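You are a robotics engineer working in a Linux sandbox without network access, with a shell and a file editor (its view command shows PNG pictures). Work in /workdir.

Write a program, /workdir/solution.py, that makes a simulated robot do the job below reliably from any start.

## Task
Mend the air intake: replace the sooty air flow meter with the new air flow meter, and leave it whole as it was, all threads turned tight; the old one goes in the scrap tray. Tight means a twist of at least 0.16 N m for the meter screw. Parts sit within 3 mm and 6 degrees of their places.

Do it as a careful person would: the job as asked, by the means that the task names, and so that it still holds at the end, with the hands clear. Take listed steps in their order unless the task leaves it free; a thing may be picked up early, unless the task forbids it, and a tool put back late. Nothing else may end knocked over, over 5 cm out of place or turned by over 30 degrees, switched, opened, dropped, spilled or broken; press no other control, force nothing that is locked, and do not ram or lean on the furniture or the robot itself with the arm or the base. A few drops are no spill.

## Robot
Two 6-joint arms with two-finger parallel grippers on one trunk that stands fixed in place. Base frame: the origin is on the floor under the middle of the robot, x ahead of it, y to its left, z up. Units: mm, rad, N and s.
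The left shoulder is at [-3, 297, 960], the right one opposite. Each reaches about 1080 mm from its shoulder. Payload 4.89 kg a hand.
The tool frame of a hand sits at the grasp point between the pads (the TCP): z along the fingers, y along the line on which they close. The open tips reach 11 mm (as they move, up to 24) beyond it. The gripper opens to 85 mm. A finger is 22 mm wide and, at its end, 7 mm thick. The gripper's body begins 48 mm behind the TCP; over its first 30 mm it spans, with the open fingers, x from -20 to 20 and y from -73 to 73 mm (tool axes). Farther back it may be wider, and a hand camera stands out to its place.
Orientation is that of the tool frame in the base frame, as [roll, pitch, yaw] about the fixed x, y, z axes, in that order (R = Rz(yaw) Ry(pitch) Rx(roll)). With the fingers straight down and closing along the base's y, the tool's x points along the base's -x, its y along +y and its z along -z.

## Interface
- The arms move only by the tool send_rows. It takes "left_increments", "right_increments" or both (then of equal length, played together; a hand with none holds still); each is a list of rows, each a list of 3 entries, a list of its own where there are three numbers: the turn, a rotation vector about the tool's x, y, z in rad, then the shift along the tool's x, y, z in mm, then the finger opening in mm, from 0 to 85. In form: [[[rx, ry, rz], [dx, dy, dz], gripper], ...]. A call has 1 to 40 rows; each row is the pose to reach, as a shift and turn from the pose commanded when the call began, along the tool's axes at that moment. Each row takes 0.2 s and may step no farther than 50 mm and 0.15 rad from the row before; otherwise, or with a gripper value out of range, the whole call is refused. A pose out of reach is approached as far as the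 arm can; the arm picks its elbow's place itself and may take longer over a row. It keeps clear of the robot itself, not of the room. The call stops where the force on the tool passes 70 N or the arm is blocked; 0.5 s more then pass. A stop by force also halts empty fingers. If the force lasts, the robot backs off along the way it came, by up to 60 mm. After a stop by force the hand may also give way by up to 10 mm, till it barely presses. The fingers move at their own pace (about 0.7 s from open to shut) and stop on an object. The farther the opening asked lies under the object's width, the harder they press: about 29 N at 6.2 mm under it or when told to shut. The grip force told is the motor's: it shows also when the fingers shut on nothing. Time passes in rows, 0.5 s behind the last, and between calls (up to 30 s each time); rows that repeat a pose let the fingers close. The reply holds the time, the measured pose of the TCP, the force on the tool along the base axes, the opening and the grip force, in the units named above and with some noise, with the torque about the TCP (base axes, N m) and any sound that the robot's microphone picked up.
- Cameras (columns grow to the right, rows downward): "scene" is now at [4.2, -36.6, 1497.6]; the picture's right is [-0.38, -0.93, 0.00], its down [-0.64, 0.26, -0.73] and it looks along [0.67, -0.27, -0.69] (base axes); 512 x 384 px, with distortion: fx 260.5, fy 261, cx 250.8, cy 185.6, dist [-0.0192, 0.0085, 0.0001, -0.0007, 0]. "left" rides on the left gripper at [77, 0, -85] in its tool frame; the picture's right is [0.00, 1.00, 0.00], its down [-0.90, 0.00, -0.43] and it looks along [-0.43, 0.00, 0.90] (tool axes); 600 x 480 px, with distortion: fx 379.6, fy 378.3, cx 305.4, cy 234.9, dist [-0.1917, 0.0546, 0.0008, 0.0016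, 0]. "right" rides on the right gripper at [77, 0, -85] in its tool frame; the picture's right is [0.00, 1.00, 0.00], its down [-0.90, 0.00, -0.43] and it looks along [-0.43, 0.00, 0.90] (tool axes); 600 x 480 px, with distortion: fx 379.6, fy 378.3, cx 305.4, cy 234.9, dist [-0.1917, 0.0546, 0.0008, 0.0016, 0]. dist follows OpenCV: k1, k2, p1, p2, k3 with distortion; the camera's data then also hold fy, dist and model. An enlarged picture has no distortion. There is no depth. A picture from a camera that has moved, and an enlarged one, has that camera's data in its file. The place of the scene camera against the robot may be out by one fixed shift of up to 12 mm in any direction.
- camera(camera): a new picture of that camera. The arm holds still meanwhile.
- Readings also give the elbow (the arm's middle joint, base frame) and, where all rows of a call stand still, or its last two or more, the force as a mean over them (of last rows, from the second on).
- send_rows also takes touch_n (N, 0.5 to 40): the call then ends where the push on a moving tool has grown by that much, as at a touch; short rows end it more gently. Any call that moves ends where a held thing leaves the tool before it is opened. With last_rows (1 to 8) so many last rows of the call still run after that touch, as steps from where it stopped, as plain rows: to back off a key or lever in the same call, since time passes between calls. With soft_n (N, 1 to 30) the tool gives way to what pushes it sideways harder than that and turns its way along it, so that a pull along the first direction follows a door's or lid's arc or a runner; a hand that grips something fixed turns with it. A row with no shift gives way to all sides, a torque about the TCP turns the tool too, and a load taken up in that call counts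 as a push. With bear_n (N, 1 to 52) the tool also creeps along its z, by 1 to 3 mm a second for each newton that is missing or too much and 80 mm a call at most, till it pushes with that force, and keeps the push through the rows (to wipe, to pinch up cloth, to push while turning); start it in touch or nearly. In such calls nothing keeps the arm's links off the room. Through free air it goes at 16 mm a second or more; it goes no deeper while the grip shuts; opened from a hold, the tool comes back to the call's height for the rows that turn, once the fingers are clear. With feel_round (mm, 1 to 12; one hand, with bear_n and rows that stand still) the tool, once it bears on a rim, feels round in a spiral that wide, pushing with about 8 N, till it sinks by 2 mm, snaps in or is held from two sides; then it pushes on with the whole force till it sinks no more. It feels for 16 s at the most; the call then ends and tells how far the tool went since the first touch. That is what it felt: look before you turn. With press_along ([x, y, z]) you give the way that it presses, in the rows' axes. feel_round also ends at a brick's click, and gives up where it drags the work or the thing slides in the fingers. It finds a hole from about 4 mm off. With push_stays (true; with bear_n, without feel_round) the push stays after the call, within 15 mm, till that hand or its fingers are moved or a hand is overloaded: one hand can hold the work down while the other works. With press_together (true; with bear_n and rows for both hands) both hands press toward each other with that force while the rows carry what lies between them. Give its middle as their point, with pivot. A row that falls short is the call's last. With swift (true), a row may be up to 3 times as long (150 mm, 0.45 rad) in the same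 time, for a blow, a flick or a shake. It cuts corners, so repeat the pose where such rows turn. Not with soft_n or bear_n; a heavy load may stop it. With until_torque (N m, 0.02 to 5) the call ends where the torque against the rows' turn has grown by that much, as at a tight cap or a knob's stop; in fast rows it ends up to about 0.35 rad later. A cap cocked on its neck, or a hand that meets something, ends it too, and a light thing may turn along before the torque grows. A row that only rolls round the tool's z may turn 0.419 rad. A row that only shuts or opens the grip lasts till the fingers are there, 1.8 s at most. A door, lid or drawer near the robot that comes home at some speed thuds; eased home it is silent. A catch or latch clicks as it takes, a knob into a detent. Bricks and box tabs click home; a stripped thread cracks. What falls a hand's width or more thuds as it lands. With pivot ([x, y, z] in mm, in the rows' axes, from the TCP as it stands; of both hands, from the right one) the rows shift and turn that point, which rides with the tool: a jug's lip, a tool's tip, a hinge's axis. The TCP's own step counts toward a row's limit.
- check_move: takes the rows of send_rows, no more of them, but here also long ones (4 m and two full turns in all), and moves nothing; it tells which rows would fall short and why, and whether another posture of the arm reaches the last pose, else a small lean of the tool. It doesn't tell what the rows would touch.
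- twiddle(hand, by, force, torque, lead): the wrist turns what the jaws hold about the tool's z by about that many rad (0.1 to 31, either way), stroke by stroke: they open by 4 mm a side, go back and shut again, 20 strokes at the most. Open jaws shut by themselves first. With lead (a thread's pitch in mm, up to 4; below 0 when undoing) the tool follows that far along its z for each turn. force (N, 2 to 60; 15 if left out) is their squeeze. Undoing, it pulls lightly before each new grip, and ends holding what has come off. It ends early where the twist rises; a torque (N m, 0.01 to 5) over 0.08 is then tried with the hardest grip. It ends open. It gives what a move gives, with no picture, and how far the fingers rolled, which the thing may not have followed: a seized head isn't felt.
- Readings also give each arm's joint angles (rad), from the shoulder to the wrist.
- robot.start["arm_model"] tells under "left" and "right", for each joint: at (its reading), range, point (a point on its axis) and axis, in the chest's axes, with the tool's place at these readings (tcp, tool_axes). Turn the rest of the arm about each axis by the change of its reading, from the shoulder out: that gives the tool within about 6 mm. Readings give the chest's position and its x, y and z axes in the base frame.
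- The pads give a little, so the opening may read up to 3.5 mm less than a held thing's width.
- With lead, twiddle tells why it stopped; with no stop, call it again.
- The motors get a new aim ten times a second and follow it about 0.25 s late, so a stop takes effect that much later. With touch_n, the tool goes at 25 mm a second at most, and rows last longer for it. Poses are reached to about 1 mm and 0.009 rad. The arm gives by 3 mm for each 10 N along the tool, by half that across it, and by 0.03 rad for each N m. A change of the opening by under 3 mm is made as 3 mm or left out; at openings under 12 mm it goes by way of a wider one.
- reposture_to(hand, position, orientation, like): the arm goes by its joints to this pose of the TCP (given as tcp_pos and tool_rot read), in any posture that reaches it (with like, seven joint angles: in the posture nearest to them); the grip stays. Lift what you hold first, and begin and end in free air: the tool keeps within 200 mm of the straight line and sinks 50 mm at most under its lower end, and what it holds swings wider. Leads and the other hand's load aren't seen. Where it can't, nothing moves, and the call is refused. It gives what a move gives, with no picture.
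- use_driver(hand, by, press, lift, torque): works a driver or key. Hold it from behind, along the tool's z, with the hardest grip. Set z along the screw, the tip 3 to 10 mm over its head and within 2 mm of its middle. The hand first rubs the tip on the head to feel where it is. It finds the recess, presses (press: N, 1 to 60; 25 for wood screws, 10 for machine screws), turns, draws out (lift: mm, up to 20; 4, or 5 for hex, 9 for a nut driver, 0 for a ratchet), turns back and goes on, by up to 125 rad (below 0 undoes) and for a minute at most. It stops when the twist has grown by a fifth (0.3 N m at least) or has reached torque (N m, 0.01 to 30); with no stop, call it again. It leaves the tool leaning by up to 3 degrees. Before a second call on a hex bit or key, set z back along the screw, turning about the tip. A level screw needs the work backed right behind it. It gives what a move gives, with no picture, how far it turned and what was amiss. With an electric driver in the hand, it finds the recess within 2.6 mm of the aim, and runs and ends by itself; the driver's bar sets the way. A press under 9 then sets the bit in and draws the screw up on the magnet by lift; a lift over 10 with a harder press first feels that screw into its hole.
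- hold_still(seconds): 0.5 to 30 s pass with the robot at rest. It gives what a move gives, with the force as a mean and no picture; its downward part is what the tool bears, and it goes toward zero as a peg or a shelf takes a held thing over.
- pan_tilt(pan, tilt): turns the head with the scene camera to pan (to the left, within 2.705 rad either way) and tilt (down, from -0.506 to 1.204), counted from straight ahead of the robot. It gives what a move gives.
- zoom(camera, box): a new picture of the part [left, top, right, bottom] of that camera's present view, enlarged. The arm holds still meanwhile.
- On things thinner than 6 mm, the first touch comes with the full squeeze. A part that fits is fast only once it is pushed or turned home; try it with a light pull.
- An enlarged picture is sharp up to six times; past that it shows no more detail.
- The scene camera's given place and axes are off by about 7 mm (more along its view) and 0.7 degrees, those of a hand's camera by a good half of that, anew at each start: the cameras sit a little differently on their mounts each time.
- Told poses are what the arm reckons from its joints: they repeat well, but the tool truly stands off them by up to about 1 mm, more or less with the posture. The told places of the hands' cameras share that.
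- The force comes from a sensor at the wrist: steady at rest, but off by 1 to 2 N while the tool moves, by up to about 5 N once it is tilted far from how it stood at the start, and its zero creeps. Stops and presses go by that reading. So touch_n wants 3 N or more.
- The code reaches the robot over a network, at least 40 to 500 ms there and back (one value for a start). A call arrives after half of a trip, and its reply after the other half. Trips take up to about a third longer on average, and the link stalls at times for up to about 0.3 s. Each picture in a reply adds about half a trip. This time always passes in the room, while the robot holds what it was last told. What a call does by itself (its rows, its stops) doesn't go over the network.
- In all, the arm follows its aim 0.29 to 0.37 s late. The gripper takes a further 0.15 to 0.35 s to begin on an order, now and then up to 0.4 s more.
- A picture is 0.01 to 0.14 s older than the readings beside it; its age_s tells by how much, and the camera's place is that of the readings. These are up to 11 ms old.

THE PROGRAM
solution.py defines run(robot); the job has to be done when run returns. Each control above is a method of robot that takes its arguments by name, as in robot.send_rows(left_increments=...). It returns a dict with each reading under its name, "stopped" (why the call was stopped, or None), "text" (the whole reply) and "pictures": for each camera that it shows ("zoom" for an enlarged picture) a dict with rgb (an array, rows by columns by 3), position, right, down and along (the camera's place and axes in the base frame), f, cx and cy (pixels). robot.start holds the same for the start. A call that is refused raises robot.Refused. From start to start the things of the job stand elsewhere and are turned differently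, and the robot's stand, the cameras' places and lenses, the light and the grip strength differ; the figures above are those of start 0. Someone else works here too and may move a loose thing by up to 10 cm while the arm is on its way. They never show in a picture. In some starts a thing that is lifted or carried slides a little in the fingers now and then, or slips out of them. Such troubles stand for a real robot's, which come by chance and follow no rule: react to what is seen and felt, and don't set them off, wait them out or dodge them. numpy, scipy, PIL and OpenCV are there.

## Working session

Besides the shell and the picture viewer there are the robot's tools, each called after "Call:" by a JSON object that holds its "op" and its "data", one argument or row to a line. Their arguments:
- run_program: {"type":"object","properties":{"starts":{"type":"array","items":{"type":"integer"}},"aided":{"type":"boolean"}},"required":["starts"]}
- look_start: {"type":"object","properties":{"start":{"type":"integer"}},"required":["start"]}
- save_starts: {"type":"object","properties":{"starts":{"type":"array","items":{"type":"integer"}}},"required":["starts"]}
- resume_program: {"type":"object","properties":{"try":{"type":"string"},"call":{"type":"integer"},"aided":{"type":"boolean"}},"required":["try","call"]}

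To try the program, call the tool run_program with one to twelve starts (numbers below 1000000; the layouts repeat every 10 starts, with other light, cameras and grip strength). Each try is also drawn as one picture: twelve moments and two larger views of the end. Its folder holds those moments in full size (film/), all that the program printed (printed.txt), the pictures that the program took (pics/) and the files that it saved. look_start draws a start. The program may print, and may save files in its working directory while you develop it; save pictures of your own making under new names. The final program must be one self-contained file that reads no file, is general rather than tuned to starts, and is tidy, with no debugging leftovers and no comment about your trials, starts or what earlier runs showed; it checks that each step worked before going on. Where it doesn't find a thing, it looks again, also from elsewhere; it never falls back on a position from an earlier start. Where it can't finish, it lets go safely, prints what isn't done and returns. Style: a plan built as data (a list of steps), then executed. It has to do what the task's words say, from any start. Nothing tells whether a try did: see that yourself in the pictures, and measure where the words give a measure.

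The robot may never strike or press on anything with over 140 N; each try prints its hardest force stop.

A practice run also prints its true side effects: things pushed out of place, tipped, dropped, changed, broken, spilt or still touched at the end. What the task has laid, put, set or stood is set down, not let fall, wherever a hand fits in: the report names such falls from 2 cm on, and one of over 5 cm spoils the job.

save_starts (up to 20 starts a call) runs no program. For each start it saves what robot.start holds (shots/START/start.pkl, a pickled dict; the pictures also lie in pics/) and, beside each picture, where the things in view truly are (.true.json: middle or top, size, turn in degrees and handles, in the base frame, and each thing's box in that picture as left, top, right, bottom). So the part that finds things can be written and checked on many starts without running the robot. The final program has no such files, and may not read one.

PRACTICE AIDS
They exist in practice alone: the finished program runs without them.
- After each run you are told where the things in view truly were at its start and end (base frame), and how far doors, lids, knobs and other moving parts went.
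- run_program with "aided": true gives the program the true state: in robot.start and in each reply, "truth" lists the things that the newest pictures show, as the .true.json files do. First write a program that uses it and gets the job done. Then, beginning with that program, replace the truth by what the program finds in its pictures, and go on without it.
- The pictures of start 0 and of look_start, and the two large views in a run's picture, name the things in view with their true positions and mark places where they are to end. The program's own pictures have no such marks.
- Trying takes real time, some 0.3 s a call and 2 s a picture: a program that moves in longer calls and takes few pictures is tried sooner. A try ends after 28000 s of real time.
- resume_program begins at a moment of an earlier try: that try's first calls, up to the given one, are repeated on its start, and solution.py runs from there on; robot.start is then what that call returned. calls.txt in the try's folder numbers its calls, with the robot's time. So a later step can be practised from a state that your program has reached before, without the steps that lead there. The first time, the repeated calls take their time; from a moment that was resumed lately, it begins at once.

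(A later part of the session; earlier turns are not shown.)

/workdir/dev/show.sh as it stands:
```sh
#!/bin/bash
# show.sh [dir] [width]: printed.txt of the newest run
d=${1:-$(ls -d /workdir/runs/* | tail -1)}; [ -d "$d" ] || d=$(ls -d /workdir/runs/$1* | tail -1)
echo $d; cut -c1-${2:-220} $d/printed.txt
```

```bash
cd /workdir/dev; cat p62_driver.py p40_room.py
```

```text
    # ---- the driver: the rack is reached only with leaning fingers, so the left hand takes it in between

    def choose_depot(self):
        """Choose where the left hand is to hold the driver by its blade: over bare bench beside the work."""
        left, stand = self.left, self.room["stand"].p
        aside = stand + 240.0 * unit(flat(stand - self.room["intake"].p))
        options = []
        for spot in [s for s in self.sight.free_spots(70.0, aside) if np.linalg.norm(s - stand) > 215.0][:12]:
            for yaw in np.radians([-45, -60, -75, -90, -30]):
                depot, axes = Pose(spot + 65.0 * UP, rz(yaw - math.pi / 2)), facing(yaw, math.radians(65))
                tool = Pose(depot(37.0 * UP) - 8.0 * axes[:, 2], axes)
                q = left.chain.posture(tool)
                if q is not None and self.room.clearance(left, tool, WIDE, ("left arm",)) > 18.0 \
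                        and self.right.chain.posture(Pose(depot(180.0 * UP), facing(0.0))) is not None:
                    slack = np.minimum(q - left.chain.range[:, 0], left.chain.range[:, 1] - q).min()
                    options.append((np.linalg.norm(spot - aside) / 300.0 - min(slack, 0.45), depot, tool))
        if not options:
            raise Trouble("there is no room to pass the driver from hand to hand")
        _, self.depot, self.left_post = min(options, key=lambda option: option[0])

    def move_left(self, goal):
        self.room.remove("left arm")
        try:
            self.room.travel(self.left, goal, WIDE)
        finally:
            self.room.put_arm(self.left)

    def park_left(self):
        self.move_left(self.sight.parking(self.left))

    def ready_left(self):
        """Bring the open left hand to its post."""
        if np.linalg.norm(self.left.tool.p - self.left_post.p) > 3.0:
            if np.linalg.norm(flat(self.right.tool.p - self.depot.p)) < 330.0:
                self.sight.park(self.right)
            self.move_left(self.left_post)
        if self.left.width < WIDE - 5.0:
            self.left.grip(WIDE)
            self.room.put_arm(self.left)

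    def align_driver(self, place):
        """Bring the driver to a pose close by, however it has slid in the fingers on the way."""
        self.sight.follow_driver()
        self.room.travel(self.right, self.tool_for(place))

    def pass_driver(self, then=None):
        """Pass the driver from the right hand to the left, turned so that a given grasp can follow.
        Returns False if the hands cannot meet as it is held."""
        left, right = self.left, self.right
        if not right.load.shows_handle or right.load.passes > 1:
            return False
        self.ready_left()
        places = spun(self.depot, 6)
        if then:
            places = [place for place in places if self.fits_hand(place @ then.tool, then.width + 14.0, "driver")
                      and self.awkward(place @ then.tool) < lean_of(then.tool) ** 2 + 0.06] or places
        place = self.place_for_load(places, 1.7) or self.place_for_load(spun(self.depot, 6), 1.7)
        if place is None:
            return False
        self.room.travel(right, self.tool_for(place.moved(85.0 * UP)))
        self.align_driver(place.moved(65.0 * UP))
        right.load.passes += 1
        if right.feel(self.tool_for(place), 6.0, 5.0) > 2.0:
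            raise Trouble("the driver met the left fingers")
        if not 3.5 < left.grip(0.0) < 8.0:
            left.grip(WIDE)
            raise Trouble("the left fingers did not close on the driver's blade")
        left.load = Load("driver", DRIVER, left.tool.inverse() @ place, left.width)
        self.room.put_arm(left)
        self.let_go()
        return True

    def take_from_left(self, grasp):
        self.take("driver", grasp)
        self.left.load = None
        self.left.grip(WIDE)
        self.room.put_arm(self.left)
        self.lift()

    def pick_up_driver(self):
        """Find the driver and lift it with the right hand; the left makes way for one that lies on the bench."""
        pose = self.sight.find_loose("driver")
        self.driver_yaw = pose.yaw if self.driver_yaw is None else self.driver_yaw
        handle, left_arm = pose(HANDLE_MIDDLE * UP), self.room.things["left arm"]
        if handle[2] < self.sight.level + 50.0 and left_arm.distance(handle + np.outer([0, 90, 180], UP)).min() < 200.0:
            self.sight.park(self.right)
            self.park_left()
        self.pick_up("driver", RACK_GRASPS if pose.tilt < 0.5 else LYING_GRASPS, spun(self.depot, 6), 1.7)

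    def fetch_driver(self, then=None):
        """Get the driver into the left hand, from wherever it is."""
        if self.left.load:
            self.left.rest()
            return
        for _ in range(3):
            if not self.right.load:
                self.pick_up_driver()
            if self.pass_driver(then):
                return
            self.lay_handier()
        raise Trouble("the driver cannot be passed to the left hand")

    def wield_driver(self):
        """Get the driver into the right hand, along its fingers."""
        arm = self.right
        if arm.load and arm.load.shows_handle:
            self.inspect_load()
            if drives_well(arm.load.in_hand, arm.width) and arm.load.in_hand.p[2] < 110.0:
                return
        self.fetch_driver()
        pose = self.sight.find_near("driver")
        grasps = [grasp for grasp in driver_grasps([0.0]) if grasp.cost == 0.0]
        grasps = [grasp for grasp in grasps if abs((pose @ grasp.tool).R[:, 1] @ self.depot.R[:, 1]) > 0.85]
        self.take_from_left(self.choose_grasp("driver", pose, (grasps, [pose])))
        self.inspect_load()

    def rack_place(self):
        return Pose(self.room["rack"]((RACK_TOP - RACK_DEPTH) * UP), rz(self.driver_yaw))

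    def sink_driver(self, place):
        """Lower the driver into the rack's hole; where it catches, try again close by."""
        arm = self.right
        for radius, count in ((0.0, 1), (1.8, 6), (3.6, 10), (6.0, 12)):
            for angle in np.linspace(0.0, 2 * math.pi, count, endpoint=False):
                there = place.moved(radius * heading(angle))
                over = self.tool_for(there.moved((RACK_DEPTH + 7.0) * UP))
                arm.go(over, step=8.0)
                if arm.feel(self.tool_for(there.moved((RACK_DEPTH - 20.0) * UP)), 6.0, 2.5) < 3.0:
                    return self.lower(there, 14.0)
                arm.go(over, step=8.0)
        raise Trouble("the driver does not go into the rack's hole")

    def return_driver(self):
        """Stand the driver in its rack, turned as it was."""
        if self.driver_yaw is None:
            return
        if "rack" not in self.room:
            self.sight.find_standing("rack")
        for _ in range(3):
            home = self.rack_place()
            if "driver" in self.room and not self.left.load:
                pose = self.sight.find_near("driver")
                if pose.tilt < 0.1 and np.linalg.norm(pose.p - home.p) < 6.0:
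                    return
            self.fetch_driver(self.choose_grasp("driver", home, (RACK_GRASPS, [home])))
            self.sight.find_standing("rack")
            pose = self.sight.find_near("driver")
            self.take_from_left(self.choose_grasp("driver", pose, *((RACK_GRASPS, spun(self.rack_place(), n)) for n in (1, 12))))
            place = self.bring_over("rack", lambda: [self.rack_place()], RACK_DEPTH + 35.0) \
                or self.bring_over("rack", lambda: spun(self.rack_place(), 12), RACK_DEPTH + 35.0)
            if place:
                self.align_driver(place.moved((RACK_DEPTH + 16.0) * UP))
                self.sink_driver(place)
        raise Trouble("the driver does not stand in its rack")


# ---------------------------------------------------------------- keeping clear of things

def hand_balls(opening):
    """Groups of balls (x, y, z, radius) in the tool's axes that cover fingers, links, body and camera."""
    half = min(opening, 85.0) / 2
    tip = finger_reach(2 * half)
    fingers = [[(x, s * (half + y), tip - z, 0) for x in (-11, 0, 11) for y in (0, 7.5) for z in (0, 10, 20, 30)]
               + [(0, s * (half + 13), tip - 44, 13), (0, s * (half + 15), tip - 62, 15)] for s in (-1, 1)]
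    links = [np.linspace((0, s * (half + 21), tip - 50, 11), (0, s * (53 + 0.18 * half), -62 - 0.58 * half, 11), 4) for s in (-1, 1)]
    body = [(0, y, -68, 21) for y in (-half - 5, -20, 0, 20, half + 5)] + [(0, 0, -110, 40), (0, 0, -150, 42)]
    others = [body, [(82, 0, -97, 27), (50, 0, -120, 25)], [(0, 0, -195, 42), (0, 0, -245, 50)]]
    return [np.array(group, float) for group in fingers + links + others]


def round_balls(balls):
    """A convex part round some balls."""
    ways = np.array([w for w in itertools.product((-1, 0, 1), repeat=3) if any(w)], float)
    ways /= np.linalg.norm(ways, axis=1, keepdims=True)
    return (balls[:, None, :3] + balls[:, None, 3:] * ways).reshape(-1, 3)


def hand_parts(tool, opening):
    return [tool(round_balls(group)) for group in hand_balls(opening)]


def arm_balls(arm, q):
    """Balls in the room that cover an arm's wrist and forearm."""
    joints = arm.chain.forward(q)[2]
    line = np.vstack([np.linspace(joints[4], joints[3], 3), np.linspace(joints[3], joints[2], 6)[1:]])
    return np.c_[line, np.full(len(line), 52.0)]


Stance = collections.namedtuple("Stance", "tool ray cost swing")


class Room:
    """The things whose places are known, and ways for the arms between them."""

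    def __init__(self):
        self.things, self.failures = {}, []

    def __getitem__(self, name):
        return self.things[name].pose

    def __contains__(self, name):
        return name in self.things

    def put(self, name, pose, parts=None):
        self.things[name] = Solid(parts or KINDS[name].parts, pose)

    def put_arm(self, arm):
        balls = arm_balls(arm, arm.q)
        parts = hand_parts(arm.tool, arm.width) + [round_balls(balls[:3]), round_balls(balls[2:])]
        self.put(arm.side + " arm", Pose(np.zeros(3)), parts)

    def failures_near(self, tool):
        """How often an arm has failed to get to a tool pose much like this one."""
        return sum(np.linalg.norm(tool.p - other.p) < 80.0 and np.trace(tool.R.T @ other.R) > 2.95 for other in self.failures)

    def remove(self, name):
        self.things.pop(name, None)

    def others(self, *names):
        return [solid for name, solid in self.things.items() if name not in names]

    def gap(self, balls, skip=()):
        return min([(solid.distance(balls[:, :3]) - balls[:, 3]).min() for solid in self.others(*skip)] + [200.0])

    def hand_gap(self, tool, opening, skip=()):
        balls = np.vstack(hand_balls(opening))
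        return self.gap(np.c_[tool(balls[:, :3]), balls[:, 3]], skip)

    def clearance(self, arm, tool, opening=None, skip=(), q=None, loaded=True):
        """The least gap that an arm and its load keep at a pose; -inf if it is out of reach."""
        gap = self.hand_gap(tool, max(arm.opening, arm.width) if opening is None else opening, skip)
        if loaded and arm.load:
            points = (tool @ arm.load.in_hand)(arm.load.points)
            gap = min(gap, self.gap(np.c_[points, np.zeros(len(points))], skip))
        if gap < -5.0:
            return gap
        q = arm.chain.posture(tool) if q is None else q
        return -math.inf if q is None else min(gap, self.gap(arm_balls(arm, q), skip))

    def passes(self, arm, goals, least):
        """Whether an arm gets through some poses on straight lines, keeping that clear."""
        start, q = arm.aim, arm.q
        for goal in goals:
            along, angle = arm.chain.line(start, q, goal)
            n = max(1, math.ceil(max(np.linalg.norm(goal.p - start.p) / 18.0, angle / 0.15)))
            for k in range(1, n + 1):
                q = arm.chain.solve(along(k / n), q)
                if not arm.chain.allows(q, 0.01) or self.clearance(arm, along(k / n), q=q) < least:
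                    return False
            start = goal
        return True

    def ways(self, arm, goal):
        """Ways to a pose, the simplest first: straight, over the top, or by way of the arm's front."""
        def raised(tool, height):
            tool = Pose(at_height(tool.p, max(height, tool.p[2])), tool.R)
            for _ in range(10):
                if arm.chain.posture(tool) is not None:
                    break
                tool = tool.moved(15.0 * unit(flat(arm.base - tool.p)))
            return tool

        yield [goal]
        level = self["bench"].p[2] if "bench" in self else arm.aim.p[2] - 200.0
        for upright in (False, True):
            for height in level + np.array([150.0, 200.0, 260.0, 320.0]):
                way = [raised(arm.aim, height), raised(goal, height), goal]
                if upright:
                    middle = flat(way[0].p + way[1].p) / 2 - arm.base
                    near = arm.base + min(np.linalg.norm(middle), 680.0) * unit(middle)
                    way.insert(1, Pose(at_height(near, height), facing(yaw_of(middle))))
                yield way

    def way_to(self, arm, goal):
        """A way through free air to a pose, or None."""
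        ends = min(self.clearance(arm, arm.aim, q=arm.q), self.clearance(arm, goal))
        for least in (18.0, 8.0) if ends > -math.inf else ():
            for way in self.ways(arm, goal):
                if self.passes(arm, way, min(least, ends - 1.0)) and arm.reaches(way):
                    return way
        return None

    def travel(self, arm, goal, opening=None):
        """Take an arm to a pose through free air."""
        if opening is not None and abs(opening - arm.opening) > 0.5:
            arm.opening = float(opening)
        way = self.way_to(arm, goal)
        if way is None or not arm.arrives(way):
            self.failures.append(goal)
            raise Trouble(f"the {arm.side} arm finds no way to {np.round(goal.p)}")

    def stances(self, arm, target, distance, pitch, upright, skip):
        """Tool poses from which the hand's camera sees a point, about pitch away from straight down."""
        outward = yaw_of(target - arm.base)
        screens = [solid for solid in self.others(*skip) if solid.distance(target[None])[0] > 3.0]
        for swing, more, farther in itertools.product(np.radians(np.arange(-150, 151, 30)), (0.0, 0.25, 0.5), (0.0, 50.0)):
            ray = math.sin(pitch + more) * heading(outward + swing) - math.cos(pitch + more) * UP
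            axes = facing(outward + swing, more if upright else pitch + more - math.radians(14))
            camera = target - (distance + farther) * ray
            if not any(solid.hides(camera, target[None])[0] for solid in screens):
                cost = (1.5 if upright else 0.7) * more + farther / 400 + 0.01 * abs(swing)
                yield Stance(Pose(camera - axes @ CAMERA_AT, axes), ray, cost, swing)

    def spread(self, arm, stances, visited, count):
        """Takes clear stances out of a list, as unlike each other and those visited as may be."""
        def worth(stance):
            if visited + chosen:
                return min(np.linalg.norm(stance.ray - other.ray) for other in visited + chosen) - 1.5 * stance.cost
            return -stance.cost - 0.05 * abs(abs(stance.swing) - math.pi / 2)

        chosen = []
        while stances and len(visited + chosen) < count:
            stance = stances.pop(max(range(len(stances)), key=lambda k: worth(stances[k])))
            if self.clearance(arm, stance.tool) > 18.0:
                chosen.append(stance)
        chosen.sort(key=lambda stance: stance.swing)
        if chosen and np.trace(arm.aim.R.T @ chosen[-1].tool.R) > np.trace(arm.aim.R.T @ chosen[0].tool.R):
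            chosen.reverse()
        return chosen

    def tour(self, arm, target, distance, pitch, count, upright=False, skip=()):
        """Takes the hand's camera round a point, and yields at each of so many stops; pitch is in degrees."""
        stances, visited = list(self.stances(arm, target, distance, math.radians(pitch), upright, skip)), []
        for _ in range(5):
            for stance in self.spread(arm, stances, visited, count):
                way = self.way_to(arm, stance.tool)
                if way and arm.arrives(way, within=20.0):
                    visited.append(stance)
                    yield
```

```bash
cd /workdir/dev; cat p35_things.py p25_eye.py; cat p00_head.py
```

```text
# ---------------------------------------------------------------- the things of the job

def pipe(radius, x, z):
    return lathe([(radius, x[0]), (radius, x[1])], sides=16)[:, [2, 0, 1]] + [0, 0, z]


# A meter's origin lies on its probe's axis under the flange; y points to the connector.
EARS = np.array([[-25.0, 5.0, 0.0], [24.0, -11.0, 0.0]])
EAR_TOP, PROBE, HEAD_TOP = 6.2, 44.0, 18.0
METER = [block((-13.7, 13.7), (-12.7, 12.7), (0, 17.8), 1.5), block((-11.6, 11.6), (10, 26.8), (4.3, 13.6), 1.4),
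         lathe([(8.0, 0), (8.0, 2.1 - PROBE), (5.9, -PROBE)], sides=20),
         slab([(-13, -11.4), (-13, 11.7), (-22, 10.1), (-22, 0.6)], (0, 6.1)),
         slab([(13, -11.2), (13, 11.0), (21, -7.1), (21, -16.1)], (0, 6.1))]
METER += [lathe([(6.5, 0), (6.5, 6.1)], x, y, 16) for x, y, _ in EARS]

# The intake shares the frame of the meter that sits in it.
SEAT = 95.0
INTAKE = [block((-141, 104), (-60, 60), (-SEAT, 6 - SEAT)), pipe(35, (-50, 90), -42), pipe(41, (-132, -48), -42),
          block((68, 76), (-44, 44), (-89, 2))]

# A screw's origin is the middle of its head's top, which stands this high over a meter's flange.
SCREW_TIGHT, SCREW_FREE = 10.2, 15.0
SCREW_HEAD, SCREW_LENGTH, SCREW_RING, PITCH = 9.0, 15.5, 3.25, 0.8
RECESS, STROKE, TIGHT = 3.4, 1.5 * math.pi, 0.16
SWINGS = (0.0, 0.15, -0.15, 0.3, -0.3)  # how far the fingers may be turned about a screw in an ear
SCREW = [lathe([(3.8, 0), (4.5, -1), (4.5, -3.7)], sides=12), lathe([(2.5, -3.7), (2.5, -SCREW_LENGTH)], sides=12)]

# The driver's origin is its tip; its flats face y and every 60 degrees from there.
HEXAGON = np.array([heading(k * math.pi / 3)[:2] for k in range(6)])
HANDLE = [lathe([(11.7, 56.3), (12.3, 62.3), (10.4, 68.6)], sides=18), lathe([(10.4, 68.6), (13.5, 76)], sides=18),
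          np.vstack([slab(15.3 * HEXAGON, (79.3, 119)), slab(13.8 * HEXAGON, (75.6, 122.7))]),
          lathe([(11.8, 124), (9.5, 126.4)], sides=18)]
HANDLE_MIDDLE = 100.0
SHANK = [lathe([(2.8, 6.6), (3, 7.5), (3, 56)], sides=16)]
DRIVER = HANDLE + [lathe([(0.8, 0), (3, 7), (3, 56)], sides=12)]

# What stands on the bench has its origin on the bench.
STAND_TOP, STAND_HOLE = 50.0, 9.75
STAND = [block((-42, 42), (-70, 70), (0, STAND_TOP))]
STAND_HOLES = np.array([[0.0, -36.0, STAND_TOP], [0.0, 36.0, STAND_TOP]])
RACK_TOP, RACK_DEPTH, RACK_HOLE = 60.0, 55.0, 3.4
RACK = [block((-45, 45), (-30, 30), (0, RACK_TOP)), block((-45, 45), (-70, -30), (0, 20))]
TRAY_FLOOR = 4.0
TRAY = [block((-68, 68), (-53, 53), (0, TRAY_FLOOR))]
TRAY += [block(x, y, (0, 25)) for s in (-1, 1) for x, y in (((s * 62, s * 69), (-50, 50)), ((-65, 65), (s * 47, s * 54)))]
LEAFLET = [np.array([[x, y, z] for x in (-210, 210) for y, z in ((0, 0), (160, 0), (153, 265))], float)]
BENCH = [block((-3000, 3000), (-3000, 3000), (-100, 0))]

NEW, OLD = "new meter", "old meter"
Kind = collections.namedtuple("Kind", "parts seen feature levels height period")
KINDS = {
    "stand": Kind(STAND, STAND, warmth, np.arange(0.1, 0.6, 0.07), 0.0, math.pi),
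    "rack": Kind(RACK, RACK, warmth, np.arange(0.1, 0.6, 0.07), 0.0, 2 * math.pi),
    "tray": Kind(TRAY, [np.vstack(TRAY)], redness, np.arange(0.35, 0.9, 0.13), 0.0, math.pi),
    "leaflet": Kind(LEAFLET, [LEAFLET[0][[0, 2, 3, 5]]], whiteness, np.arange(0.1, 0.9, 0.04), 0.0, 2 * math.pi),
    "intake": Kind(INTAKE, INTAKE, blackness, np.arange(0.2, 1.2, 0.14), SEAT, 2 * math.pi),
    "driver": Kind(DRIVER, HANDLE, greenness, np.arange(0.2, 0.65, 0.1), RACK_TOP - RACK_DEPTH, 0.1),
    NEW: Kind(METER, METER, greyness, np.arange(-0.4, 1.8, 0.15), None, None),
    OLD: Kind(METER, METER, drabness, np.arange(-0.1, 1.0, 0.15), None, None),
}
EDGES = {"driver": (greenness, 0.05), NEW: (darkness, 0.08), OLD: (drabness, 0.08)}

Grasp = collections.namedtuple("Grasp", "tool width cost")


def grasp_at(tips, along, closing, width, cost=0.0):
    """A grasp in a thing's frame: where the shut finger tips are, and the ways in which the
    fingers point and close."""
    along, closing = unit(along), unit(closing)
    axes = np.column_stack([np.cross(closing, along), closing, along])
    return Grasp(Pose(np.asarray(tips, float) - finger_reach(width) * along, axes), width, cost)


def head_grasps():
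    """Across a meter's head above the wings, or from the head's back to the connector's end."""
    for side in (-1, 1):
        for angle in np.radians(np.arange(-90, 91, 15)):
            s, c = math.sin(angle), math.cos(angle)
            yield grasp_at([0, -6 * s, 8 + 11 * abs(s)], [0, -s, -c], [side, 0, 0], 28.0, 0.1)
            if angle < 1.4:
                yield grasp_at([-9 * s, 7, 3.8 + 11 * abs(s)], [-s, 0, -c], [0, side, 0], 40.0)


def probe_grasps():
    """Across a meter's probe, or from its end to the head's top: good only for moving the meter."""
    for side, angle in itertools.product((-1, 1), np.radians(np.arange(7, 360, 15))):
        inward = heading(angle)
        yield grasp_at(4.5 * inward + (HEAD_TOP - PROBE) / 2 * UP, inward, side * UP, HEAD_TOP + PROBE, 0.4)
        for pitch, depth in ((-0.35, 32.0), (0.0, 31.0), (0.0, 23.0), (0.0, 15.5), (0.4, 28.0), (0.8, 28.0), (1.25, 32.0)):
            along = math.cos(pitch) * inward + math.sin(pitch) * UP
            yield grasp_at(4.5 * along - depth * UP, along, side * np.cross(inward, UP), 16.0, 0.3)


def connector_grasps():
    """Across a meter's connector: good only for moving the meter."""
    for side, angle in itertools.product((-1, 1), np.radians(np.arange(-90, 91, 22.5))):
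        s, c = math.sin(angle), math.cos(angle)
        yield grasp_at([6 * s, 14.5 + 11 * abs(s), 9], [s, -c, 0], side * UP, 9.3, 0.5)
        yield grasp_at([0, 14.5 + 11 * abs(s), 9 + 4 * s], [0, -c, s], [side, 0, 0], 23.2, 0.5)


def ear_grasps():
    """On the faces of an ear, with the fingers beside the head: good only for moving the meter."""
    body = Solid(METER[:3], Pose(np.zeros(3)))
    for ear, side, angle in itertools.product(EARS, (-1, 1), np.radians(np.arange(7, 360, 15))):
        along, across = heading(angle), heading(angle + math.pi / 2)
        for aside in (0.0, 4.0, -4.0, 7.0, -7.0):
            tips = ear + EAR_TOP / 2 * UP + 4.0 * along + aside * across
            fingers = [tips + x * across - back * along + z * UP for x in (-11, 0, 11) for back in (0, 15, 30, 45) for z in (-5, 5)]
            if body.distance(np.array(fingers)).min() > 2.0:
                yield grasp_at(tips, along, side * UP, EAR_TOP, 0.7)
                break


def driver_grasps(leans):
    """On the handle, best on its flats, with the fingers leaning away from the blade's line."""
    for k, lean, depth in itertools.product(range(12), leans, (13.0, 8.0, 3.0)):
        closing = heading(math.pi / 2 + k * math.pi / 6)
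        along = math.sin(lean) * np.cross(closing, UP) - math.cos(lean) * UP
        tips = (HANDLE_MIDDLE + 2.0 - 14.0 * math.cos(lean) ** 8) * UP + depth * along
        yield grasp_at(tips, along, closing, 30.5 if k % 2 else 27.0, 1.0 * (k % 2) + (13.0 - depth) / 10)


def blade_grasps():
    """Across the driver's blade: good only for moving the driver."""
    for k, side, lean in itertools.product(range(18), (-1, 1), np.radians([65, 90, 115, 135])):
        closing = heading(k * math.pi / 9)
        along = side * math.sin(lean) * np.cross(closing, UP) - math.cos(lean) * UP
        yield grasp_at(32.0 * UP + 6.0 * along, along, closing, 6.0, 1.5)


HEAD_GRASPS = list(head_grasps())
METER_GRASPS = HEAD_GRASPS + list(probe_grasps()) + list(connector_grasps()) + list(ear_grasps())
RACK_GRASPS = list(driver_grasps(np.radians(np.arange(0, 56, 5))))
LYING_GRASPS = list(driver_grasps(np.radians([45, 60, 75, 90])))
DRIVER_GRASPS = LYING_GRASPS + list(driver_grasps(np.radians([110, 128, -45, -65, -90, -110, -128]))) + list(blade_grasps())


def drives_well(in_hand, width):
    """Whether the driver sits in the fingers straight and deep enough, and on its flats."""
    return in_hand.tilt > math.pi - 0.07 and np.linalg.norm(in_hand.p[:2]) < 4.5 and in_hand.p[2] < 116.0 and width < 29.0


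class Load:
    """What a hand holds: its pose in the tool's frame, and the opening at which it is held."""

    def __init__(self, name, parts, in_hand, width):
        self.name, self.parts, self.in_hand, self.width = name, parts, in_hand, width
        self.points, self.handle, self.passes = skin(parts, 7.0), in_hand, 0

    @property
    def shows_handle(self):
        """Whether this is the driver, held by its handle with the blade in the camera's view."""
        return self.name == "driver" and self.width > 20.0 and self.in_hand.R[:, 2] @ unit([-1, 0, -1]) > 0.55

    def square_handle(self, width):
        """The opening tells whether the pads lie on the flats of the driver's handle or on its edges."""
        off = yaw_of(self.handle.R[1]) - (math.pi / 2 if width < 29.0 else 0.0)
        twist = Pose(np.zeros(3), rz(wrap(off, math.pi / 3)))
        self.in_hand, self.handle, self.width = self.in_hand @ twist, self.handle @ twist, width


# What points up in a meter that lies at rest; the first, with the connector up, is the handiest.
RESTS = [(0.13, 0.98, 0.15), (0.0, -0.93, 0.37), (0.57, -0.72, 0.39), (-0.82, -0.49, 0.3)]
ON_ITS_HEAD = (0.01, 0.0, -1.0)
# From these it tips over into one of the rests, unless it leans on something.
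TIPPED = [heading(angle) + z * UP for z in (-0.4, 0.8) for angle in np.radians(np.arange(0, 360, 45))]


def lying_meters(place, rests=RESTS, step=30):
    """Poses at which a meter lies about a place with one of some ways up, turned in steps of so many degrees."""
    corners = np.vstack(METER)
    poses = []
    for up in map(unit, rests):
        axes = turn(math.acos(up[2]) * unit(np.cross(up, UP)))
        turned = corners @ axes.T
        origin = -at_height((turned.min(axis=0) + turned.max(axis=0)) / 2, turned[:, 2].min())
        poses += [Pose(place, rz(yaw)) @ Pose(origin, axes) for yaw in np.radians(np.arange(0, 360, step))]
    return poses


def lying_drivers(place, tilt):
    """Poses at which the driver lies about a place: on its handle, or with only its tip down."""
    height = max(14.0, 70.0 * math.cos(tilt))
    return [Pose(place + height * UP, rz(yaw) @ turn([tilt, 0, 0]) @ rz(roll)) @ Pose(-70.0 * UP)
            for yaw, roll in itertools.product(np.radians(np.arange(0, 360, 30)), repeat=2)]


class Eye:
    """A camera of the robot; arm is the arm that carries it, if any."""

    def __init__(self, robot, name, arm=None):
        self.robot, self.name, self.arm = robot, name, arm
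        self.mount = np.zeros(6)
        self.wide = View(robot.start["pictures"][name], self.mount)
        if arm:
            self.in_tool = arm.tool.inverse() @ Pose(self.wide.told_p, self.wide.told_R)

    def view(self, picture):
        view = View(picture, self.mount)
        arm = self.arm
        view.hand = hand_parts(arm.tool, arm.width)[:2] if arm else []
        view.load = [(arm.tool @ arm.load.in_hand)(part) for part in arm.load.parts] if arm and arm.load else []
        return view

    def picture(self):
        picture = self.robot.camera(camera=self.name)["pictures"][self.name]
        self.wide = self.view(picture)
        return self.view(picture)

    def look(self, target, half):
        """An enlarged picture of what lies within half mm of target."""
        wide = self.wide
        if self.arm:
            camera = self.arm.tool @ self.in_tool
            wide.told_p, wide.told_R = camera.p, camera.R
        wide.remount(self.mount)
        angles = np.linspace(0, 2 * math.pi, 12, endpoint=False)
        ray = unit(target - wide.p)
        right = unit(np.cross(wide.R[:, 1], ray))
        rim = target + half * (np.outer(np.cos(angles), right) + np.outer(np.sin(angles), np.cross(ray, right)))
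        pixels = wide.project(rim)
        low, high = pixels.min(axis=0), pixels.max(axis=0)
        extent = np.minimum(np.maximum(high - low, wide.size / 8), wide.size)
        low = np.clip((low + high - extent) / 2, 0, wide.size - extent)
        box = [float(x) for x in np.r_[low, low + extent]]
        return self.view(self.robot.zoom(camera=self.name, box=box)["pictures"]["zoom"])
"""Replace the sooty air flow meter of the air intake with the new one."""
import collections
import functools
import itertools
import math

import cv2
import numpy as np
from scipy import ndimage
from scipy.optimize import least_squares
from scipy.spatial import ConvexHull
from scipy.spatial.transform import Rotation
```

```bash
cd /workdir/dev; cat p10_arm.py
```

```text
# ---------------------------------------------------------------- geometry

UP = np.array([0.0, 0.0, 1.0])
CAMERA_AT = np.array([77.0, 0.0, -85.0])
WIDE = 66.0  # the opening with which the left hand waits for the driver
GIVE = 0.3  # mm that an arm gives along the tool for each N


class Trouble(Exception):
    """A step did not work out."""


class Cramped(Trouble):
    """The fingers cannot get round a thing."""


class Slipped(Trouble):
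    """The thing in the fingers has left them, at about the given pose."""

    def __init__(self, name, pose):
        super().__init__(f"the {name} slipped out of the fingers")
        self.name, self.pose = name, pose


def unit(v):
    v = np.asarray(v, float)
    return v / np.linalg.norm(v)


def turn(vector):
    return Rotation.from_rotvec(vector).as_matrix()


def turn_of(matrix):
    return Rotation.from_matrix(matrix).as_rotvec()


def rz(angle):
    return turn([0.0, 0.0, angle])


def heading(yaw):
    return np.array([math.cos(yaw), math.sin(yaw), 0.0])


def yaw_of(v):
    return math.atan2(v[1], v[0])


def wrap(angle, period=2 * math.pi):
    return (angle + period / 2) % period - period / 2


def flat(v):
    return np.array([v[0], v[1], 0.0])


def at_height(p, z):
    return np.array([p[0], p[1], z])


def facing(yaw, lean=0.0):
    """Tool axes with the fingers down, leaning towards yaw, and the camera behind them."""
    return rz(yaw + math.pi) @ np.diag([1.0, -1.0, -1.0]) @ turn([0.0, -lean, 0.0])


def finger_reach(width):
    """How far the finger tips stand beyond the TCP at this opening."""
    return 24.0 - 57.15 + math.sqrt(57.15 ** 2 - (width / 2 - 6.5) ** 2)


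class Pose:
    """Where a thing is: its origin and its axes."""

    def __init__(self, p, R=None):
        self.p, self.R = np.array(p, float), np.eye(3) if R is None else np.array(R, float)

    def __call__(self, points):
        return np.asarray(points, float) @ self.R.T + self.p

    def __matmul__(self, other):
        return Pose(self(other.p), self.R @ other.R)

    def inverse(self):
        return Pose(-self.p @ self.R, self.R.T)

    @property
    def yaw(self):
        return yaw_of(self.R[:, 0])

    @property
    def tilt(self):
        return math.acos(min(1.0, max(-1.0, self.R[2, 2])))

    def moved(self, shift):
        return Pose(self.p + shift, self.R)

    def backed(self, distance):
        """The same pose, that far back along its own z."""
        return self.moved(-distance * self.R[:, 2])


class Chain:
    """Kinematics of one arm, from the model that the robot gives."""

    def __init__(self, model, chest, axes):
        self.used = [i for i, a in enumerate(model["axis"]) if np.linalg.norm(a) > 0.5]
        self.zero = np.array(model["at"])[self.used]
        self.range = np.array(model["range"])[self.used]
        self.points = np.array(model["point"])[self.used] @ axes + chest
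        self.axes = np.array([unit(model["axis"][i]) for i in self.used]) @ axes
        self.tcp = np.array(model["tcp"]) @ axes + chest
        self.tool = Rotation.from_matrix(axes.T @ np.array(model["tool_axes"]).T).as_matrix()
        self.roll_sign = math.copysign(1.0, self.axes[5] @ self.tool[:, 2])
        self.span = np.linalg.norm(np.diff(np.vstack([self.points[1:], self.tcp]), axis=0), axis=1).sum()

    def forward(self, q):
        turns = turn(self.axes * (q - self.zero)[:, None])
        R, t, points, axes = np.eye(3), np.zeros(3), [], []
        for point, axis, step in zip(self.points, self.axes, turns):
            points.append(R @ point + t)
            axes.append(R @ axis)
            t = t + R @ (point - step @ point)
            R = R @ step
        return R @ self.tcp + t, R @ self.tool, np.array(points), np.array(axes)

    def solve(self, tool, q):
        """Joint angles near q for a pose, or None. The last joint is left unbounded."""
        low, high = self.range[:, 0].copy(), self.range[:, 1].copy()
        low[2], low[5], high[5] = 0.12, -20.0, 20.0
        q = np.clip(q, low, high)
        for _ in range(40):
            here, axes_now, points, axes = self.forward(q)
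            miss = np.r_[tool.p - here, 300 * turn_of(tool.R @ axes_now.T)]
            if np.linalg.norm(miss) < 0.3:
                return q
            J = np.c_[np.cross(axes, here - points), 300 * axes].T
            step = np.linalg.solve(J.T @ J + 25 * np.eye(6), J.T @ miss)
            q = np.clip(q + step * min(1.0, 0.4 / np.abs(step).max()), low, high)
        return None

    def allows(self, q, margin=0.04):
        return q is not None and np.all(q > self.range[:, 0] + margin) and np.all(q < self.range[:, 1] - margin)

    def posture(self, tool):
        """Joint angles for a pose in the usual elbow-up posture, or None if out of reach."""
        if np.linalg.norm(tool.p - self.points[1]) > self.span:
            return None
        q = self.solve(tool, self.zero)
        if q is not None:
            q[5] = wrap(q[5])
        return q if self.allows(q, 0.08) else None

    def line(self, start, q, goal):
        """A straight move as a function of 0 to 1, rolled the way round that the last joint
        allows, and the angle that it turns through."""
        z = start.R.T @ goal.R[:, 2]
        swing = np.cross(UP, z)
        swing *= math.atan2(np.linalg.norm(swing), z[2]) / max(np.linalg.norm(swing), 1e-9)
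        roll = turn_of((start.R @ turn(swing)).T @ goal.R)[2]

        def along(s):
            return Pose(start.p + s * (goal.p - start.p), start.R @ turn(s * swing) @ rz(s * roll))

        if abs(q[5]) + abs(roll) + np.linalg.norm(swing) > 2.0:
            for s in (0.25, 0.5, 0.75, 1.0):
                solved = self.solve(along(s), q)
                q = q if solved is None else solved
            if abs(q[5]) > math.pi:
                roll -= math.copysign(2 * math.pi, q[5]) * self.roll_sign
        return along, math.hypot(np.linalg.norm(swing), roll)


# ---------------------------------------------------------------- one arm

class Arm:
    """One arm with its gripper: moves in base coordinates and keeps the newest readings."""

    def __init__(self, robot, side):
        self.robot, self.side = robot, side
        start = robot.start
        self.chain = Chain(start["arm_model"][side], np.array(start["chest position"], float),
                           np.array(start["chest axes"], float))
        self.base = flat(self.chain.points[0])
        self.read(start)
        self.opening = min(85.0, self.width)
        self.aim, self.landings = self.tool, 1
        self.load = self.stopped = None

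    def read(self, reply):
        self.tool = Pose(reply[self.side + "_tcp_pos"],
                         Rotation.from_euler("xyz", reply[self.side + "_tool_rot"]).as_matrix())
        self.force = np.array(reply[self.side + "_contact_force"], float)
        self.moment = np.array(reply[self.side + "_moment"], float)
        self.width = float(reply[self.side + "_width"])
        self.q = np.array(reply[self.side + "_joint angles"], float)[self.chain.used]
        return reply

    @property
    def roll(self):
        """How far the last joint has turned the tool about its z."""
        return self.chain.roll_sign * self.q[5]

    def call(self, name, **arguments):
        """Use a control that moves this arm; raises Slipped if its load has gone."""
        try:
            reply = self.read(getattr(self.robot, name)(**arguments))
        except self.robot.Refused as refusal:
            raise Trouble(f"the robot refused {name}: {refusal}")
        self.aim, self.landings, self.stopped = self.tool, 1, reply["stopped"]
        self.check_load()
        return reply

    def check_load(self):
        if self.load and self.width < 0.6 * self.load.width:
            lost, self.load = self.load, None
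            raise Slipped(lost.name, self.tool @ lost.in_hand)

    def send(self, rows, **options):
        """Play rows of (turn, shift) in the tool's axes. Each call lands a little off its aim,
        so the commanded pose is tracked as a running mean of the landings."""
        aim, landings = self.aim @ Pose(rows[-1][1], turn(rows[-1][0])), self.landings
        reply = self.call("send_rows", **self.increments(rows), **options)
        off, twist = self.tool.p - aim.p, turn_of(aim.R.T @ self.tool.R)
        if reply["stopped"]:
            return reply
        if "bear_n" in options:
            self.aim, self.landings = aim.backed(-(off - GIVE * self.force) @ aim.R[:, 2]), landings
        elif np.linalg.norm(off) < 1.6 and np.linalg.norm(twist) < 0.025:
            self.landings = min(landings + 1, 4)
            self.aim = Pose(aim.p + off / self.landings, aim.R @ turn(twist / self.landings))
        return reply

    def path(self, goals, step, pace):
        """Poses on straight lines through some goals, at most step mm and pace rad apart."""
        poses, start, q = [], self.aim, self.q
        for goal in goals:
            along, angle = self.chain.line(start, q, goal)
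            n = max(1, math.ceil(max(np.linalg.norm(goal.p - start.p) / step, angle / pace)))
            poses += [along(k / n) for k in range(1, n + 1)]
            start, q = goal, self.chain.posture(goal)
            q = self.q if q is None else q
        return poses

    def rows_to(self, poses):
        """Rows through some poses; their turns run on past half a turn without a jump."""
        rows, last = [], np.zeros(3)
        for row in (self.aim.inverse() @ pose for pose in poses):
            short = turn_of(row.R)
            last = short - 2 * math.pi * unit(short) if np.linalg.norm(short - last) > math.pi else short
            rows.append((last, row.p))
        return rows

    def increments(self, rows):
        return {self.side + "_increments": [[[float(x) for x in r], [float(x) for x in d], self.opening] for r, d in rows]}

    def reaches(self, goals):
        """Whether the robot, which keeps clear of itself, would let the arm through some poses."""
        try:
            reply = self.robot.check_move(**self.increments(self.rows_to(self.path(goals, 90.0, 0.35)[:40])))
        except self.robot.Refused:
            return False
        return "would fall short" not in reply["text"]

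    def move(self, *goals, step, **options):
        """Go along straight lines through some poses; returns why it stopped, or None."""
        poses = self.path(goals, step, 0.14)
        for first in range(0, len(poses), 40):
            stopped = self.send(self.rows_to(poses[first:first + 40]), **options)["stopped"]
            if stopped:
                return stopped
        return None

    def arrives(self, goals, step=None, within=2.5):
        """A move through free air; returns whether it ends that close to the last pose."""
        for way in (goals, goals[-1:]):
            stopped = self.move(*way, step=step or (32.0 if self.load else 45.0))
            if stopped:
                raise Trouble(f"the {self.side} arm was stopped: {stopped}")
            miss = goals[-1].inverse() @ self.tool
            off = max(np.linalg.norm(miss.p), 85.0 * np.linalg.norm(turn_of(miss.R)))
            if not within < off < 30.0:
                break
        return off <= within

    def go(self, goal, step=None):
        if not self.arrives([goal], step):
            raise Trouble(f"the {self.side} arm does not reach {np.round(goal.p)}")

    def feel(self, goal, force=5.0, step=3.0):
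        """Go towards a pose till something is touched; returns how far short it stopped."""
        start = self.tool.p
        self.move(goal, step=step, touch_n=force)
        return float((goal.p - self.tool.p) @ unit(goal.p - start))

    def grip(self, opening):
        self.opening = float(opening)
        self.send([(np.zeros(3), np.zeros(3))])
        return self.width

    def rest(self, seconds=0.5):
        """The mean force while the robot stands still."""
        self.read(self.robot.hold_still(seconds=seconds))
        self.check_load()
        return self.force
```

```bash
cd /workdir; ls runs | tail -50 | tr '\n' ' '; echo; cat dev/xdev.py; cat dev/brief.sh; d=$(ls -d runs/047*202*); grep -n "slipped" $d/printed.txt; sed -n 495,515p $d/calls.txt
```

```text
032_start53 032_start57 032_start58 032_start59 033_start50 034_start58 035_start58 036_start58 037_start60 037_start62 037_start64 037_start66 037_start67 038_start62 038_start67 038_start71 038_start72 038_start73 038_start75 038_start77 038_start78 039_start78 040_start78 041_start71 042_start62 043_start80 043_start81 043_start82 043_start83 043_start84 043_start85 043_start86 043_start87 043_start88 043_start89 044_start80 045_start86 046_start90 046_start91 046_start92 046_start93 046_start94 046_start95 046_start96 046_start97 046_start98 046_start99 047_start200 047_start202 047_start207 


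# ======== dev hooks ========
import pickle, time, sys, os, traceback
np.set_printoptions(suppress=True, precision=2, linewidth=170)
Pose.__repr__ = lambda s: f"P({s.p} y{math.degrees(s.yaw):.1f} t{math.degrees(s.tilt):.1f})"
DEV = dict(calls=0, clock=0.0, truth={}, depth=0)
def say(*a): print(f"[{DEV['calls']:4d} {DEV['clock']:6.1f}]" + "  " * DEV['depth'], *a)
def brief(x):
    if isinstance(x, (View, Arm, Job)): return type(x).__name__[0]
    if isinstance(x, Grasp): return f"G(w{x.width} z{x.tool.R[:,2]} y{x.tool.R[:,1]})"
    if isinstance(x, (list, tuple)): return "[" + ", ".join(brief(y) for y in x[:4]) + (f"..{len(x)}" if len(x) > 4 else "") + "]"
    if isinstance(x, (float, np.floating)): return f"{x:.2f}"
    return str(x).replace("\n", "")
class Spy:
    def __init__(s, robot): s.r = robot; s.start = robot.start; s.Refused = robot.Refused; s.note(robot.start)
    def note(s, r):
        DEV['clock'] = r.get('clock', DEV['clock']); DEV['reply'] = r
        tr = r.get('truth') or []
        for n in {t['name'] for t in tr}: DEV['truth'][n] = [t for t in tr if t['name'] == n]
    def __getattr__(s, name):
        if name.startswith('__'): raise AttributeError(name)
        f = getattr(s.r, name)
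        def g(**k):
            DEV['calls'] += 1
            r = f(**k); s.note(r)
            if r.get('stopped'): say('   stop:', str(r['stopped'])[:160])
            for line in r.get('text', '').splitlines():
                if any(w in line.lower() for w in ('sound', 'thud', 'crack', 'click', 'heard')): say('   SOUND:', line[:200])
            return r
        return g
def trace(owner, name, after=None, args=True):
    f = getattr(owner, name) if isinstance(owner, type) else globals()[name]
    def g(*a, **k):
        DEV['depth'] += 1; t0 = time.process_time()
        try: r = f(*a, **k)
        except Trouble as e:
            DEV['depth'] -= 1; say(name, 'RAISED', e); raise
        DEV['depth'] -= 1
        say(name, brief([x for x in a if not isinstance(x, (Job, Sight, Room, Arm))]) if args else '', '->', brief(r), after(*a) if after else '', f'cpu {time.process_time()-t0:.1f}' if time.process_time() - t0 > 1 else '')
        return r
    if isinstance(owner, type): setattr(owner, name, g)
    else: globals()[name] = g
def armstate(a): return f"{a.side[0]} p={a.tool.p} f={a.force} m={a.moment} w={a.width} q5={a.q[5]:.2f}"
def tr(name): return [(t.get('centre'), t.get('yaw'), t.get('tilt')) for t in DEV['truth'].get(name, [])]
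for n in ('find_standing', 'find_holes', 'see_screw', 'find_seat', 'find_loose', 'find_near', 'still_there', 'inspect_meter', 'still_stands', 'tray_holds_meter', 'inspect_driver', 'see_handle'):
    if hasattr(Sight, n): trace(Sight, n)
trace(Sight, 'calibrate', lambda s: f"mount {np.degrees(s.eye.mount[:3])} {s.eye.mount[3:]} " + str({k: v.pose for k, v in s.room.things.items()}))
trace(Sight, 'survey', lambda s: str({k: v.pose for k, v in s.room.things.items()}))
trace(Arm, 'feel', lambda a, *x: armstate(a)); trace(Arm, 'grip', lambda a, *x: armstate(a))
for n in ('nudge', 'choose_push', 'take', 'let_go', 'lay_handier', 'recover', 'pass_driver', 'take_screw', 'insert_screw'): trace(Job, n)
trace(Job, 'choose_depot', lambda j: f"{j.depot}")
for n in ('choose_grasp', 'place_for_load'): trace(Job, n, args=False)
for n in ('stroke', 'tighten'): trace(Job, n, lambda j, *a: armstate(j.right))
_fit = Sight.fit
def fit_(s, views, name, *a, **k):
    r = _fit(s, views, name, *a, **k); DEV.setdefault('shares', []).append(round(float(r[1]), 2)); return r
Sight.fit = fit_
for n in ('find_loose', 'find_near', 'still_there'):
    def mk(f):
        def g(*a, **k):
            DEV['shares'] = []
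            try: return f(*a, **k)
            finally: say('     shares', DEV['shares'])
        return g
    setattr(Sight, n, mk(getattr(Sight, n)))
_print = print
def print(*a):
    e = sys.exc_info()[1]
    if e is not None and not isinstance(e, Trouble) and not getattr(e, 'shown', 0): e.shown = 1; _print(traceback.format_exc())
    _print(*a)
def freeze(job):
    def enc(o):
        if isinstance(o, Spy): return ('SPY',)
        if isinstance(o, (Grasp, Kind)): return ('NT', type(o).__name__, [enc(x) for x in o])
        if type(o).__name__ in globals() and isinstance(globals()[type(o).__name__], type) and hasattr(o, '__dict__'):
            if id(o) in seen: return ('REF', id(o))
            seen.add(id(o)); return ('OBJ', type(o).__name__, id(o), {k: enc(v) for k, v in o.__dict__.items() if k != 'logs'})
        if isinstance(o, dict): return ('D', {k: enc(v) for k, v in o.items()})
        if isinstance(o, list): return ('L', [enc(v) for v in o])
        if isinstance(o, tuple): return ('T', [enc(v) for v in o])
        return ('V', o)
    seen = set(); return enc(job)
def thaw(e, spy):
    refs = {}
    def dec(e):
        if e[0] == 'SPY': return spy
        if e[0] == 'NT': return globals()[e[1]](*[dec(x) for x in e[2]])
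        if e[0] == 'REF': return refs[e[1]]
        if e[0] == 'OBJ':
            o = refs[e[2]] = object.__new__(globals()[e[1]])
            for k, v in e[3].items(): o.__dict__[k] = dec(v)
            if e[1] == 'Room': o.__dict__.setdefault('failures', [])
            return o
        if e[0] == 'D': return {k: dec(v) for k, v in e[1].items()}
        if e[0] == 'L': return [dec(v) for v in e[1]]
        if e[0] == 'T': return tuple(dec(v) for v in e[1])
        return e[1]
    return dec(e)
def run(robot):
    spy = Spy(robot); first = 0
    if RESUME:
        import base64, zlib
        first, DEV['calls'], e = pickle.loads(zlib.decompress(base64.b64decode(RESUME))); job = thaw(e, spy)
    else: job = Job(spy)
    for number, (title, *step) in enumerate(PLAN):
        if number < first: continue
        pickle.dump((number, DEV['calls'], freeze(job)), open(f'state{number}.pkl', 'wb'))
        if number == STOP: break
        say(f'==== {number} {title}')
        if not carry_out(job, title, *step):
            say('FAILED', title); break
    else:
        pickle.dump((len(PLAN), DEV['calls'], freeze(job)), open(f'state{len(PLAN)}.pkl', 'wb'))
    if 'extra' in globals(): extra(job)
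    say('end'); _print('.' * int(globals().get('PAD', 1700)))
_reaches = Arm.reaches
def reaches_(s, goals):
    r = _reaches(s, goals)
    if not r: say('check_move', r, goals[-1], DEV['reply'].get('text', '')[:300])
    return r
Arm.reaches = reaches_
_arrives = Arm.arrives
def arrives_(s, goals, *a, **k):
    r = _arrives(s, goals, *a, **k)
    if not r: say('FELL SHORT', goals[-1], 'at', s.tool, DEV['reply'].get('text', '')[:500].replace('\n', ' | '))
    return r
Arm.arrives = arrives_
#!/bin/bash
/workdir/dev/show.sh "$1" 260 | grep -v "check_move\|shares\|feel \|grip \|stop:\|let_go\|still_there.*True\|place_for_load\|choose_grasp\|\.\.\.\.\." | sed -e 's/stroke \[\[[^]]*\], //' -e 's/see_screw \[P([^)]*), /see_screw /' | cut -c1-${2:-150}
26:[  66   93.4] lay_handier RAISED the new meter slipped out of the fingers
27:stand the new meter in the meter stand: the new meter slipped out of the fingers
45:stand the new meter in the meter stand: the new meter slipped out of the fingers
60:[ 111  164.1] feel RAISED the new meter slipped out of the fingers
61:stand the new meter in the meter stand: the new meter slipped out of the fingers
335:[ 510  744.9] insert_screw RAISED the screw slipped out of the fingers
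336:park the second screw in the new meter: the screw slipped out of the fingers
495 711.4 s check_move
496 713.4 s send_rows
497 713.6 s zoom
498 713.9 s check_move
499 719.3 s send_rows
500 719.4 s zoom
501 719.8 s check_move
502 722.1 s send_rows
503 722.3 s zoom
504 722.6 s check_move
505 730.1 s send_rows
506 733.5 s send_rows
507 735.1 s send_rows
508 737.8 s send_rows
509 738.1 s check_move
510 744.9 s send_rows
511 747.1 s hold_still
512 748.8 s send_rows
513 750.6 s send_rows
514 751.7 s hold_still
515 751.9 s check_move
```

```bash
cd /workdir; cat dev/lib.py; cat dev/build.py; cat dev/drops.py; nproc
```

```text
import glob
exec(''.join(open('/workdir/dev/'+f).read() for f in sorted(x.split('/')[-1] for x in glob.glob('/workdir/dev/p[0-9][0-9]_*.py'))))
import pickle, json, time
np.set_printoptions(suppress=True, precision=3, linewidth=160)
def loadpic(path):
    from PIL import Image
    d=json.load(open(path.replace('.png','.json'))); d['rgb']=np.array(Image.open(path).convert('RGB')); return d
def sheet(ims, cols, w=400, out='/workdir/pics/m.png'):
    ims=[cv2.cvtColor(m,cv2.COLOR_GRAY2RGB) if m.ndim==2 else m for m in ims]
    ims=[cv2.resize(m,(w,int(m.shape[0]*w/m.shape[1])),interpolation=cv2.INTER_AREA if m.shape[1]>w else cv2.INTER_CUBIC) for m in ims]
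    h=max(m.shape[0] for m in ims); W=np.zeros((h*((len(ims)+cols-1)//cols),w*min(cols,len(ims)),3),np.uint8)
    for i,m in enumerate(ims): W[(i//cols)*h:(i//cols)*h+m.shape[0],(i%cols)*w:(i%cols+1)*w]=m
    cv2.imwrite(out,W[...,::-1])
def draw(im, view, pts, col=(255,255,0), r=0):
    for q in view.project(np.asarray(pts).reshape(-1,3)):
        if np.all(np.abs(q)<5000): cv2.circle(im,(int(q[0]*8),int(q[1]*8)),max(6,r*8),col,-1 if r==0 else 1,cv2.LINE_AA,3)
def ring(c,r,n=60):
    a=np.linspace(0,2*np.pi,n); return np.asarray(c)+r*np.stack([np.cos(a),np.sin(a),0*a],-1)
def data(s): return pickle.load(open(f'/workdir/runs/014_start{s}/data.pkl','rb'))
def wire(im, view, parts, pose, col=(255,255,0)):
    for part in parts:
        h=cv2.convexHull(np.round(np.clip(view.project(pose(part)),-4000,4000)*8).astype(np.int32)); cv2.polylines(im,[h],True,col,1,cv2.LINE_AA,3)
class NoRobot:
    class Refused(Exception): pass
def thaw(path):
    refs = {}
    def dec(e):
        if e[0] == 'SPY': return NoRobot()
        if e[0] == 'NT': return globals()[e[1]](*[dec(x) for x in e[2]])
        if e[0] == 'REF': return refs[e[1]]
        if e[0] == 'OBJ':
            o = refs[e[2]] = object.__new__(globals()[e[1]])
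            for k, v in e[3].items(): o.__dict__[k] = dec(v)
            if e[1] == 'Room': o.__dict__.setdefault('failures', [])
            return o
        if e[0] == 'D': return {k: dec(v) for k, v in e[1].items()}
        if e[0] == 'L': return [dec(v) for v in e[1]]
        if e[0] == 'T': return tuple(dec(v) for v in e[1])
        return e[1]
    return dec(pickle.load(open('/workdir/runs/'+path,'rb'))[2])
Pose.__repr__ = lambda s: f"P({s.p} y{math.degrees(s.yaw):.1f} t{math.degrees(s.tilt):.1f})"
def handview(job, path, width=85.0):
    d=loadpic('/workdir/runs/'+path); eye=job.sight.eye
    v=View(d, eye.mount); v.load=[]
    if 'right' in path or 'wide' in d:
        tool=Pose(v.told_p, v.told_R) @ eye.in_tool.inverse(); v.hand=hand_parts(tool,width)[:2]
    else: v.hand=[]
    return v
def triples(path='/workdir/dev/triples.pkl'):
    for tag,V,things,P in pickle.load(open(path,'rb')):
        views=[]
        for d in V: v=object.__new__(View); v.__dict__.update(d); views.append(v)
        room=Room()
        for k,(p,R) in things.items(): room.put(k,Pose(p,R),BENCH if k=='bench' else None)
        s=object.__new__(Sight); s.room=room
        yield tag,views,s,Pose(*P)
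"""build.py final | dev [stop=N] [from=runs/xxx:N] [extra=file]"""
import sys, glob, base64, zlib, pickle
src=''.join(open(f).read() for f in sorted(glob.glob('/workdir/dev/p[0-9][0-9]_*.py')))
if sys.argv[1]=='dev':
    o=dict(a.split('=') for a in sys.argv[2:]); res=None
    if 'from' in o:
        d,n=o['from'].split(':'); b=open(f'/workdir/runs/{d}/state{n}.pkl','rb').read(); res=base64.b64encode(zlib.compress(b)).decode(); print('resume', d, 'at call',pickle.loads(b)[1])
    src+=open('/workdir/dev/xdev.py').read()+f"\nATTEMPTS = {o.get('att',1)}\nSTOP = {o.get('stop',99)}\n"+(open('/workdir/dev/'+o['extra']).read() if 'extra' in o else '')+f"\nRESUME = {res!r}\n"
compile(src,'solution.py','exec'); open('/workdir/solution.py','w').write(src); print(len(src.splitlines()),'lines')
PAD = 0
_rng = np.random.default_rng(int(time.time() * 1000) % 1000003)
_take = Job.take
DROP = dict(due=None, n=0)
def take_(s, name, grasp):
    _take(s, name, grasp)
    DROP['due'] = int(_rng.integers(0, 2)) if _rng.random() < P_DROP and DROP['n'] < MAX_DROPS else None
Job.take = take_
_travel = Room.travel
def travel_(s, arm, goal, opening=None):
    if arm.side == 'right' and arm.load and arm.load.name != 'screw' and DROP['due'] is not None:
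        if DROP['due'] > 0 and arm.load.name == 'driver' and _rng.random() < 0.5: DROP['due'] -= 1
        else:
            way = s.way_to(arm, goal)
            if way:
                DROP['due'] = None; DROP['n'] += 1
                poses = arm.path(way, 32.0, 0.14)[:38]; k = int(_rng.integers(0, len(poses)))
                inc = arm.increments(arm.rows_to(poses[:k + 4]))
                load, arm.load = arm.load, None
                for row in inc['right_increments'][k:]: row[2] = float(min(85.0, load.width + 12.0))
                arm.call('send_rows', **inc); arm.grip(0.0); arm.load = load
                say('TEST DROP', load.name, arm.tool)
                arm.check_load()
    return _travel(s, arm, goal, opening)
Room.travel = travel_
P_DROP, MAX_DROPS = 0.4, 5
2
```

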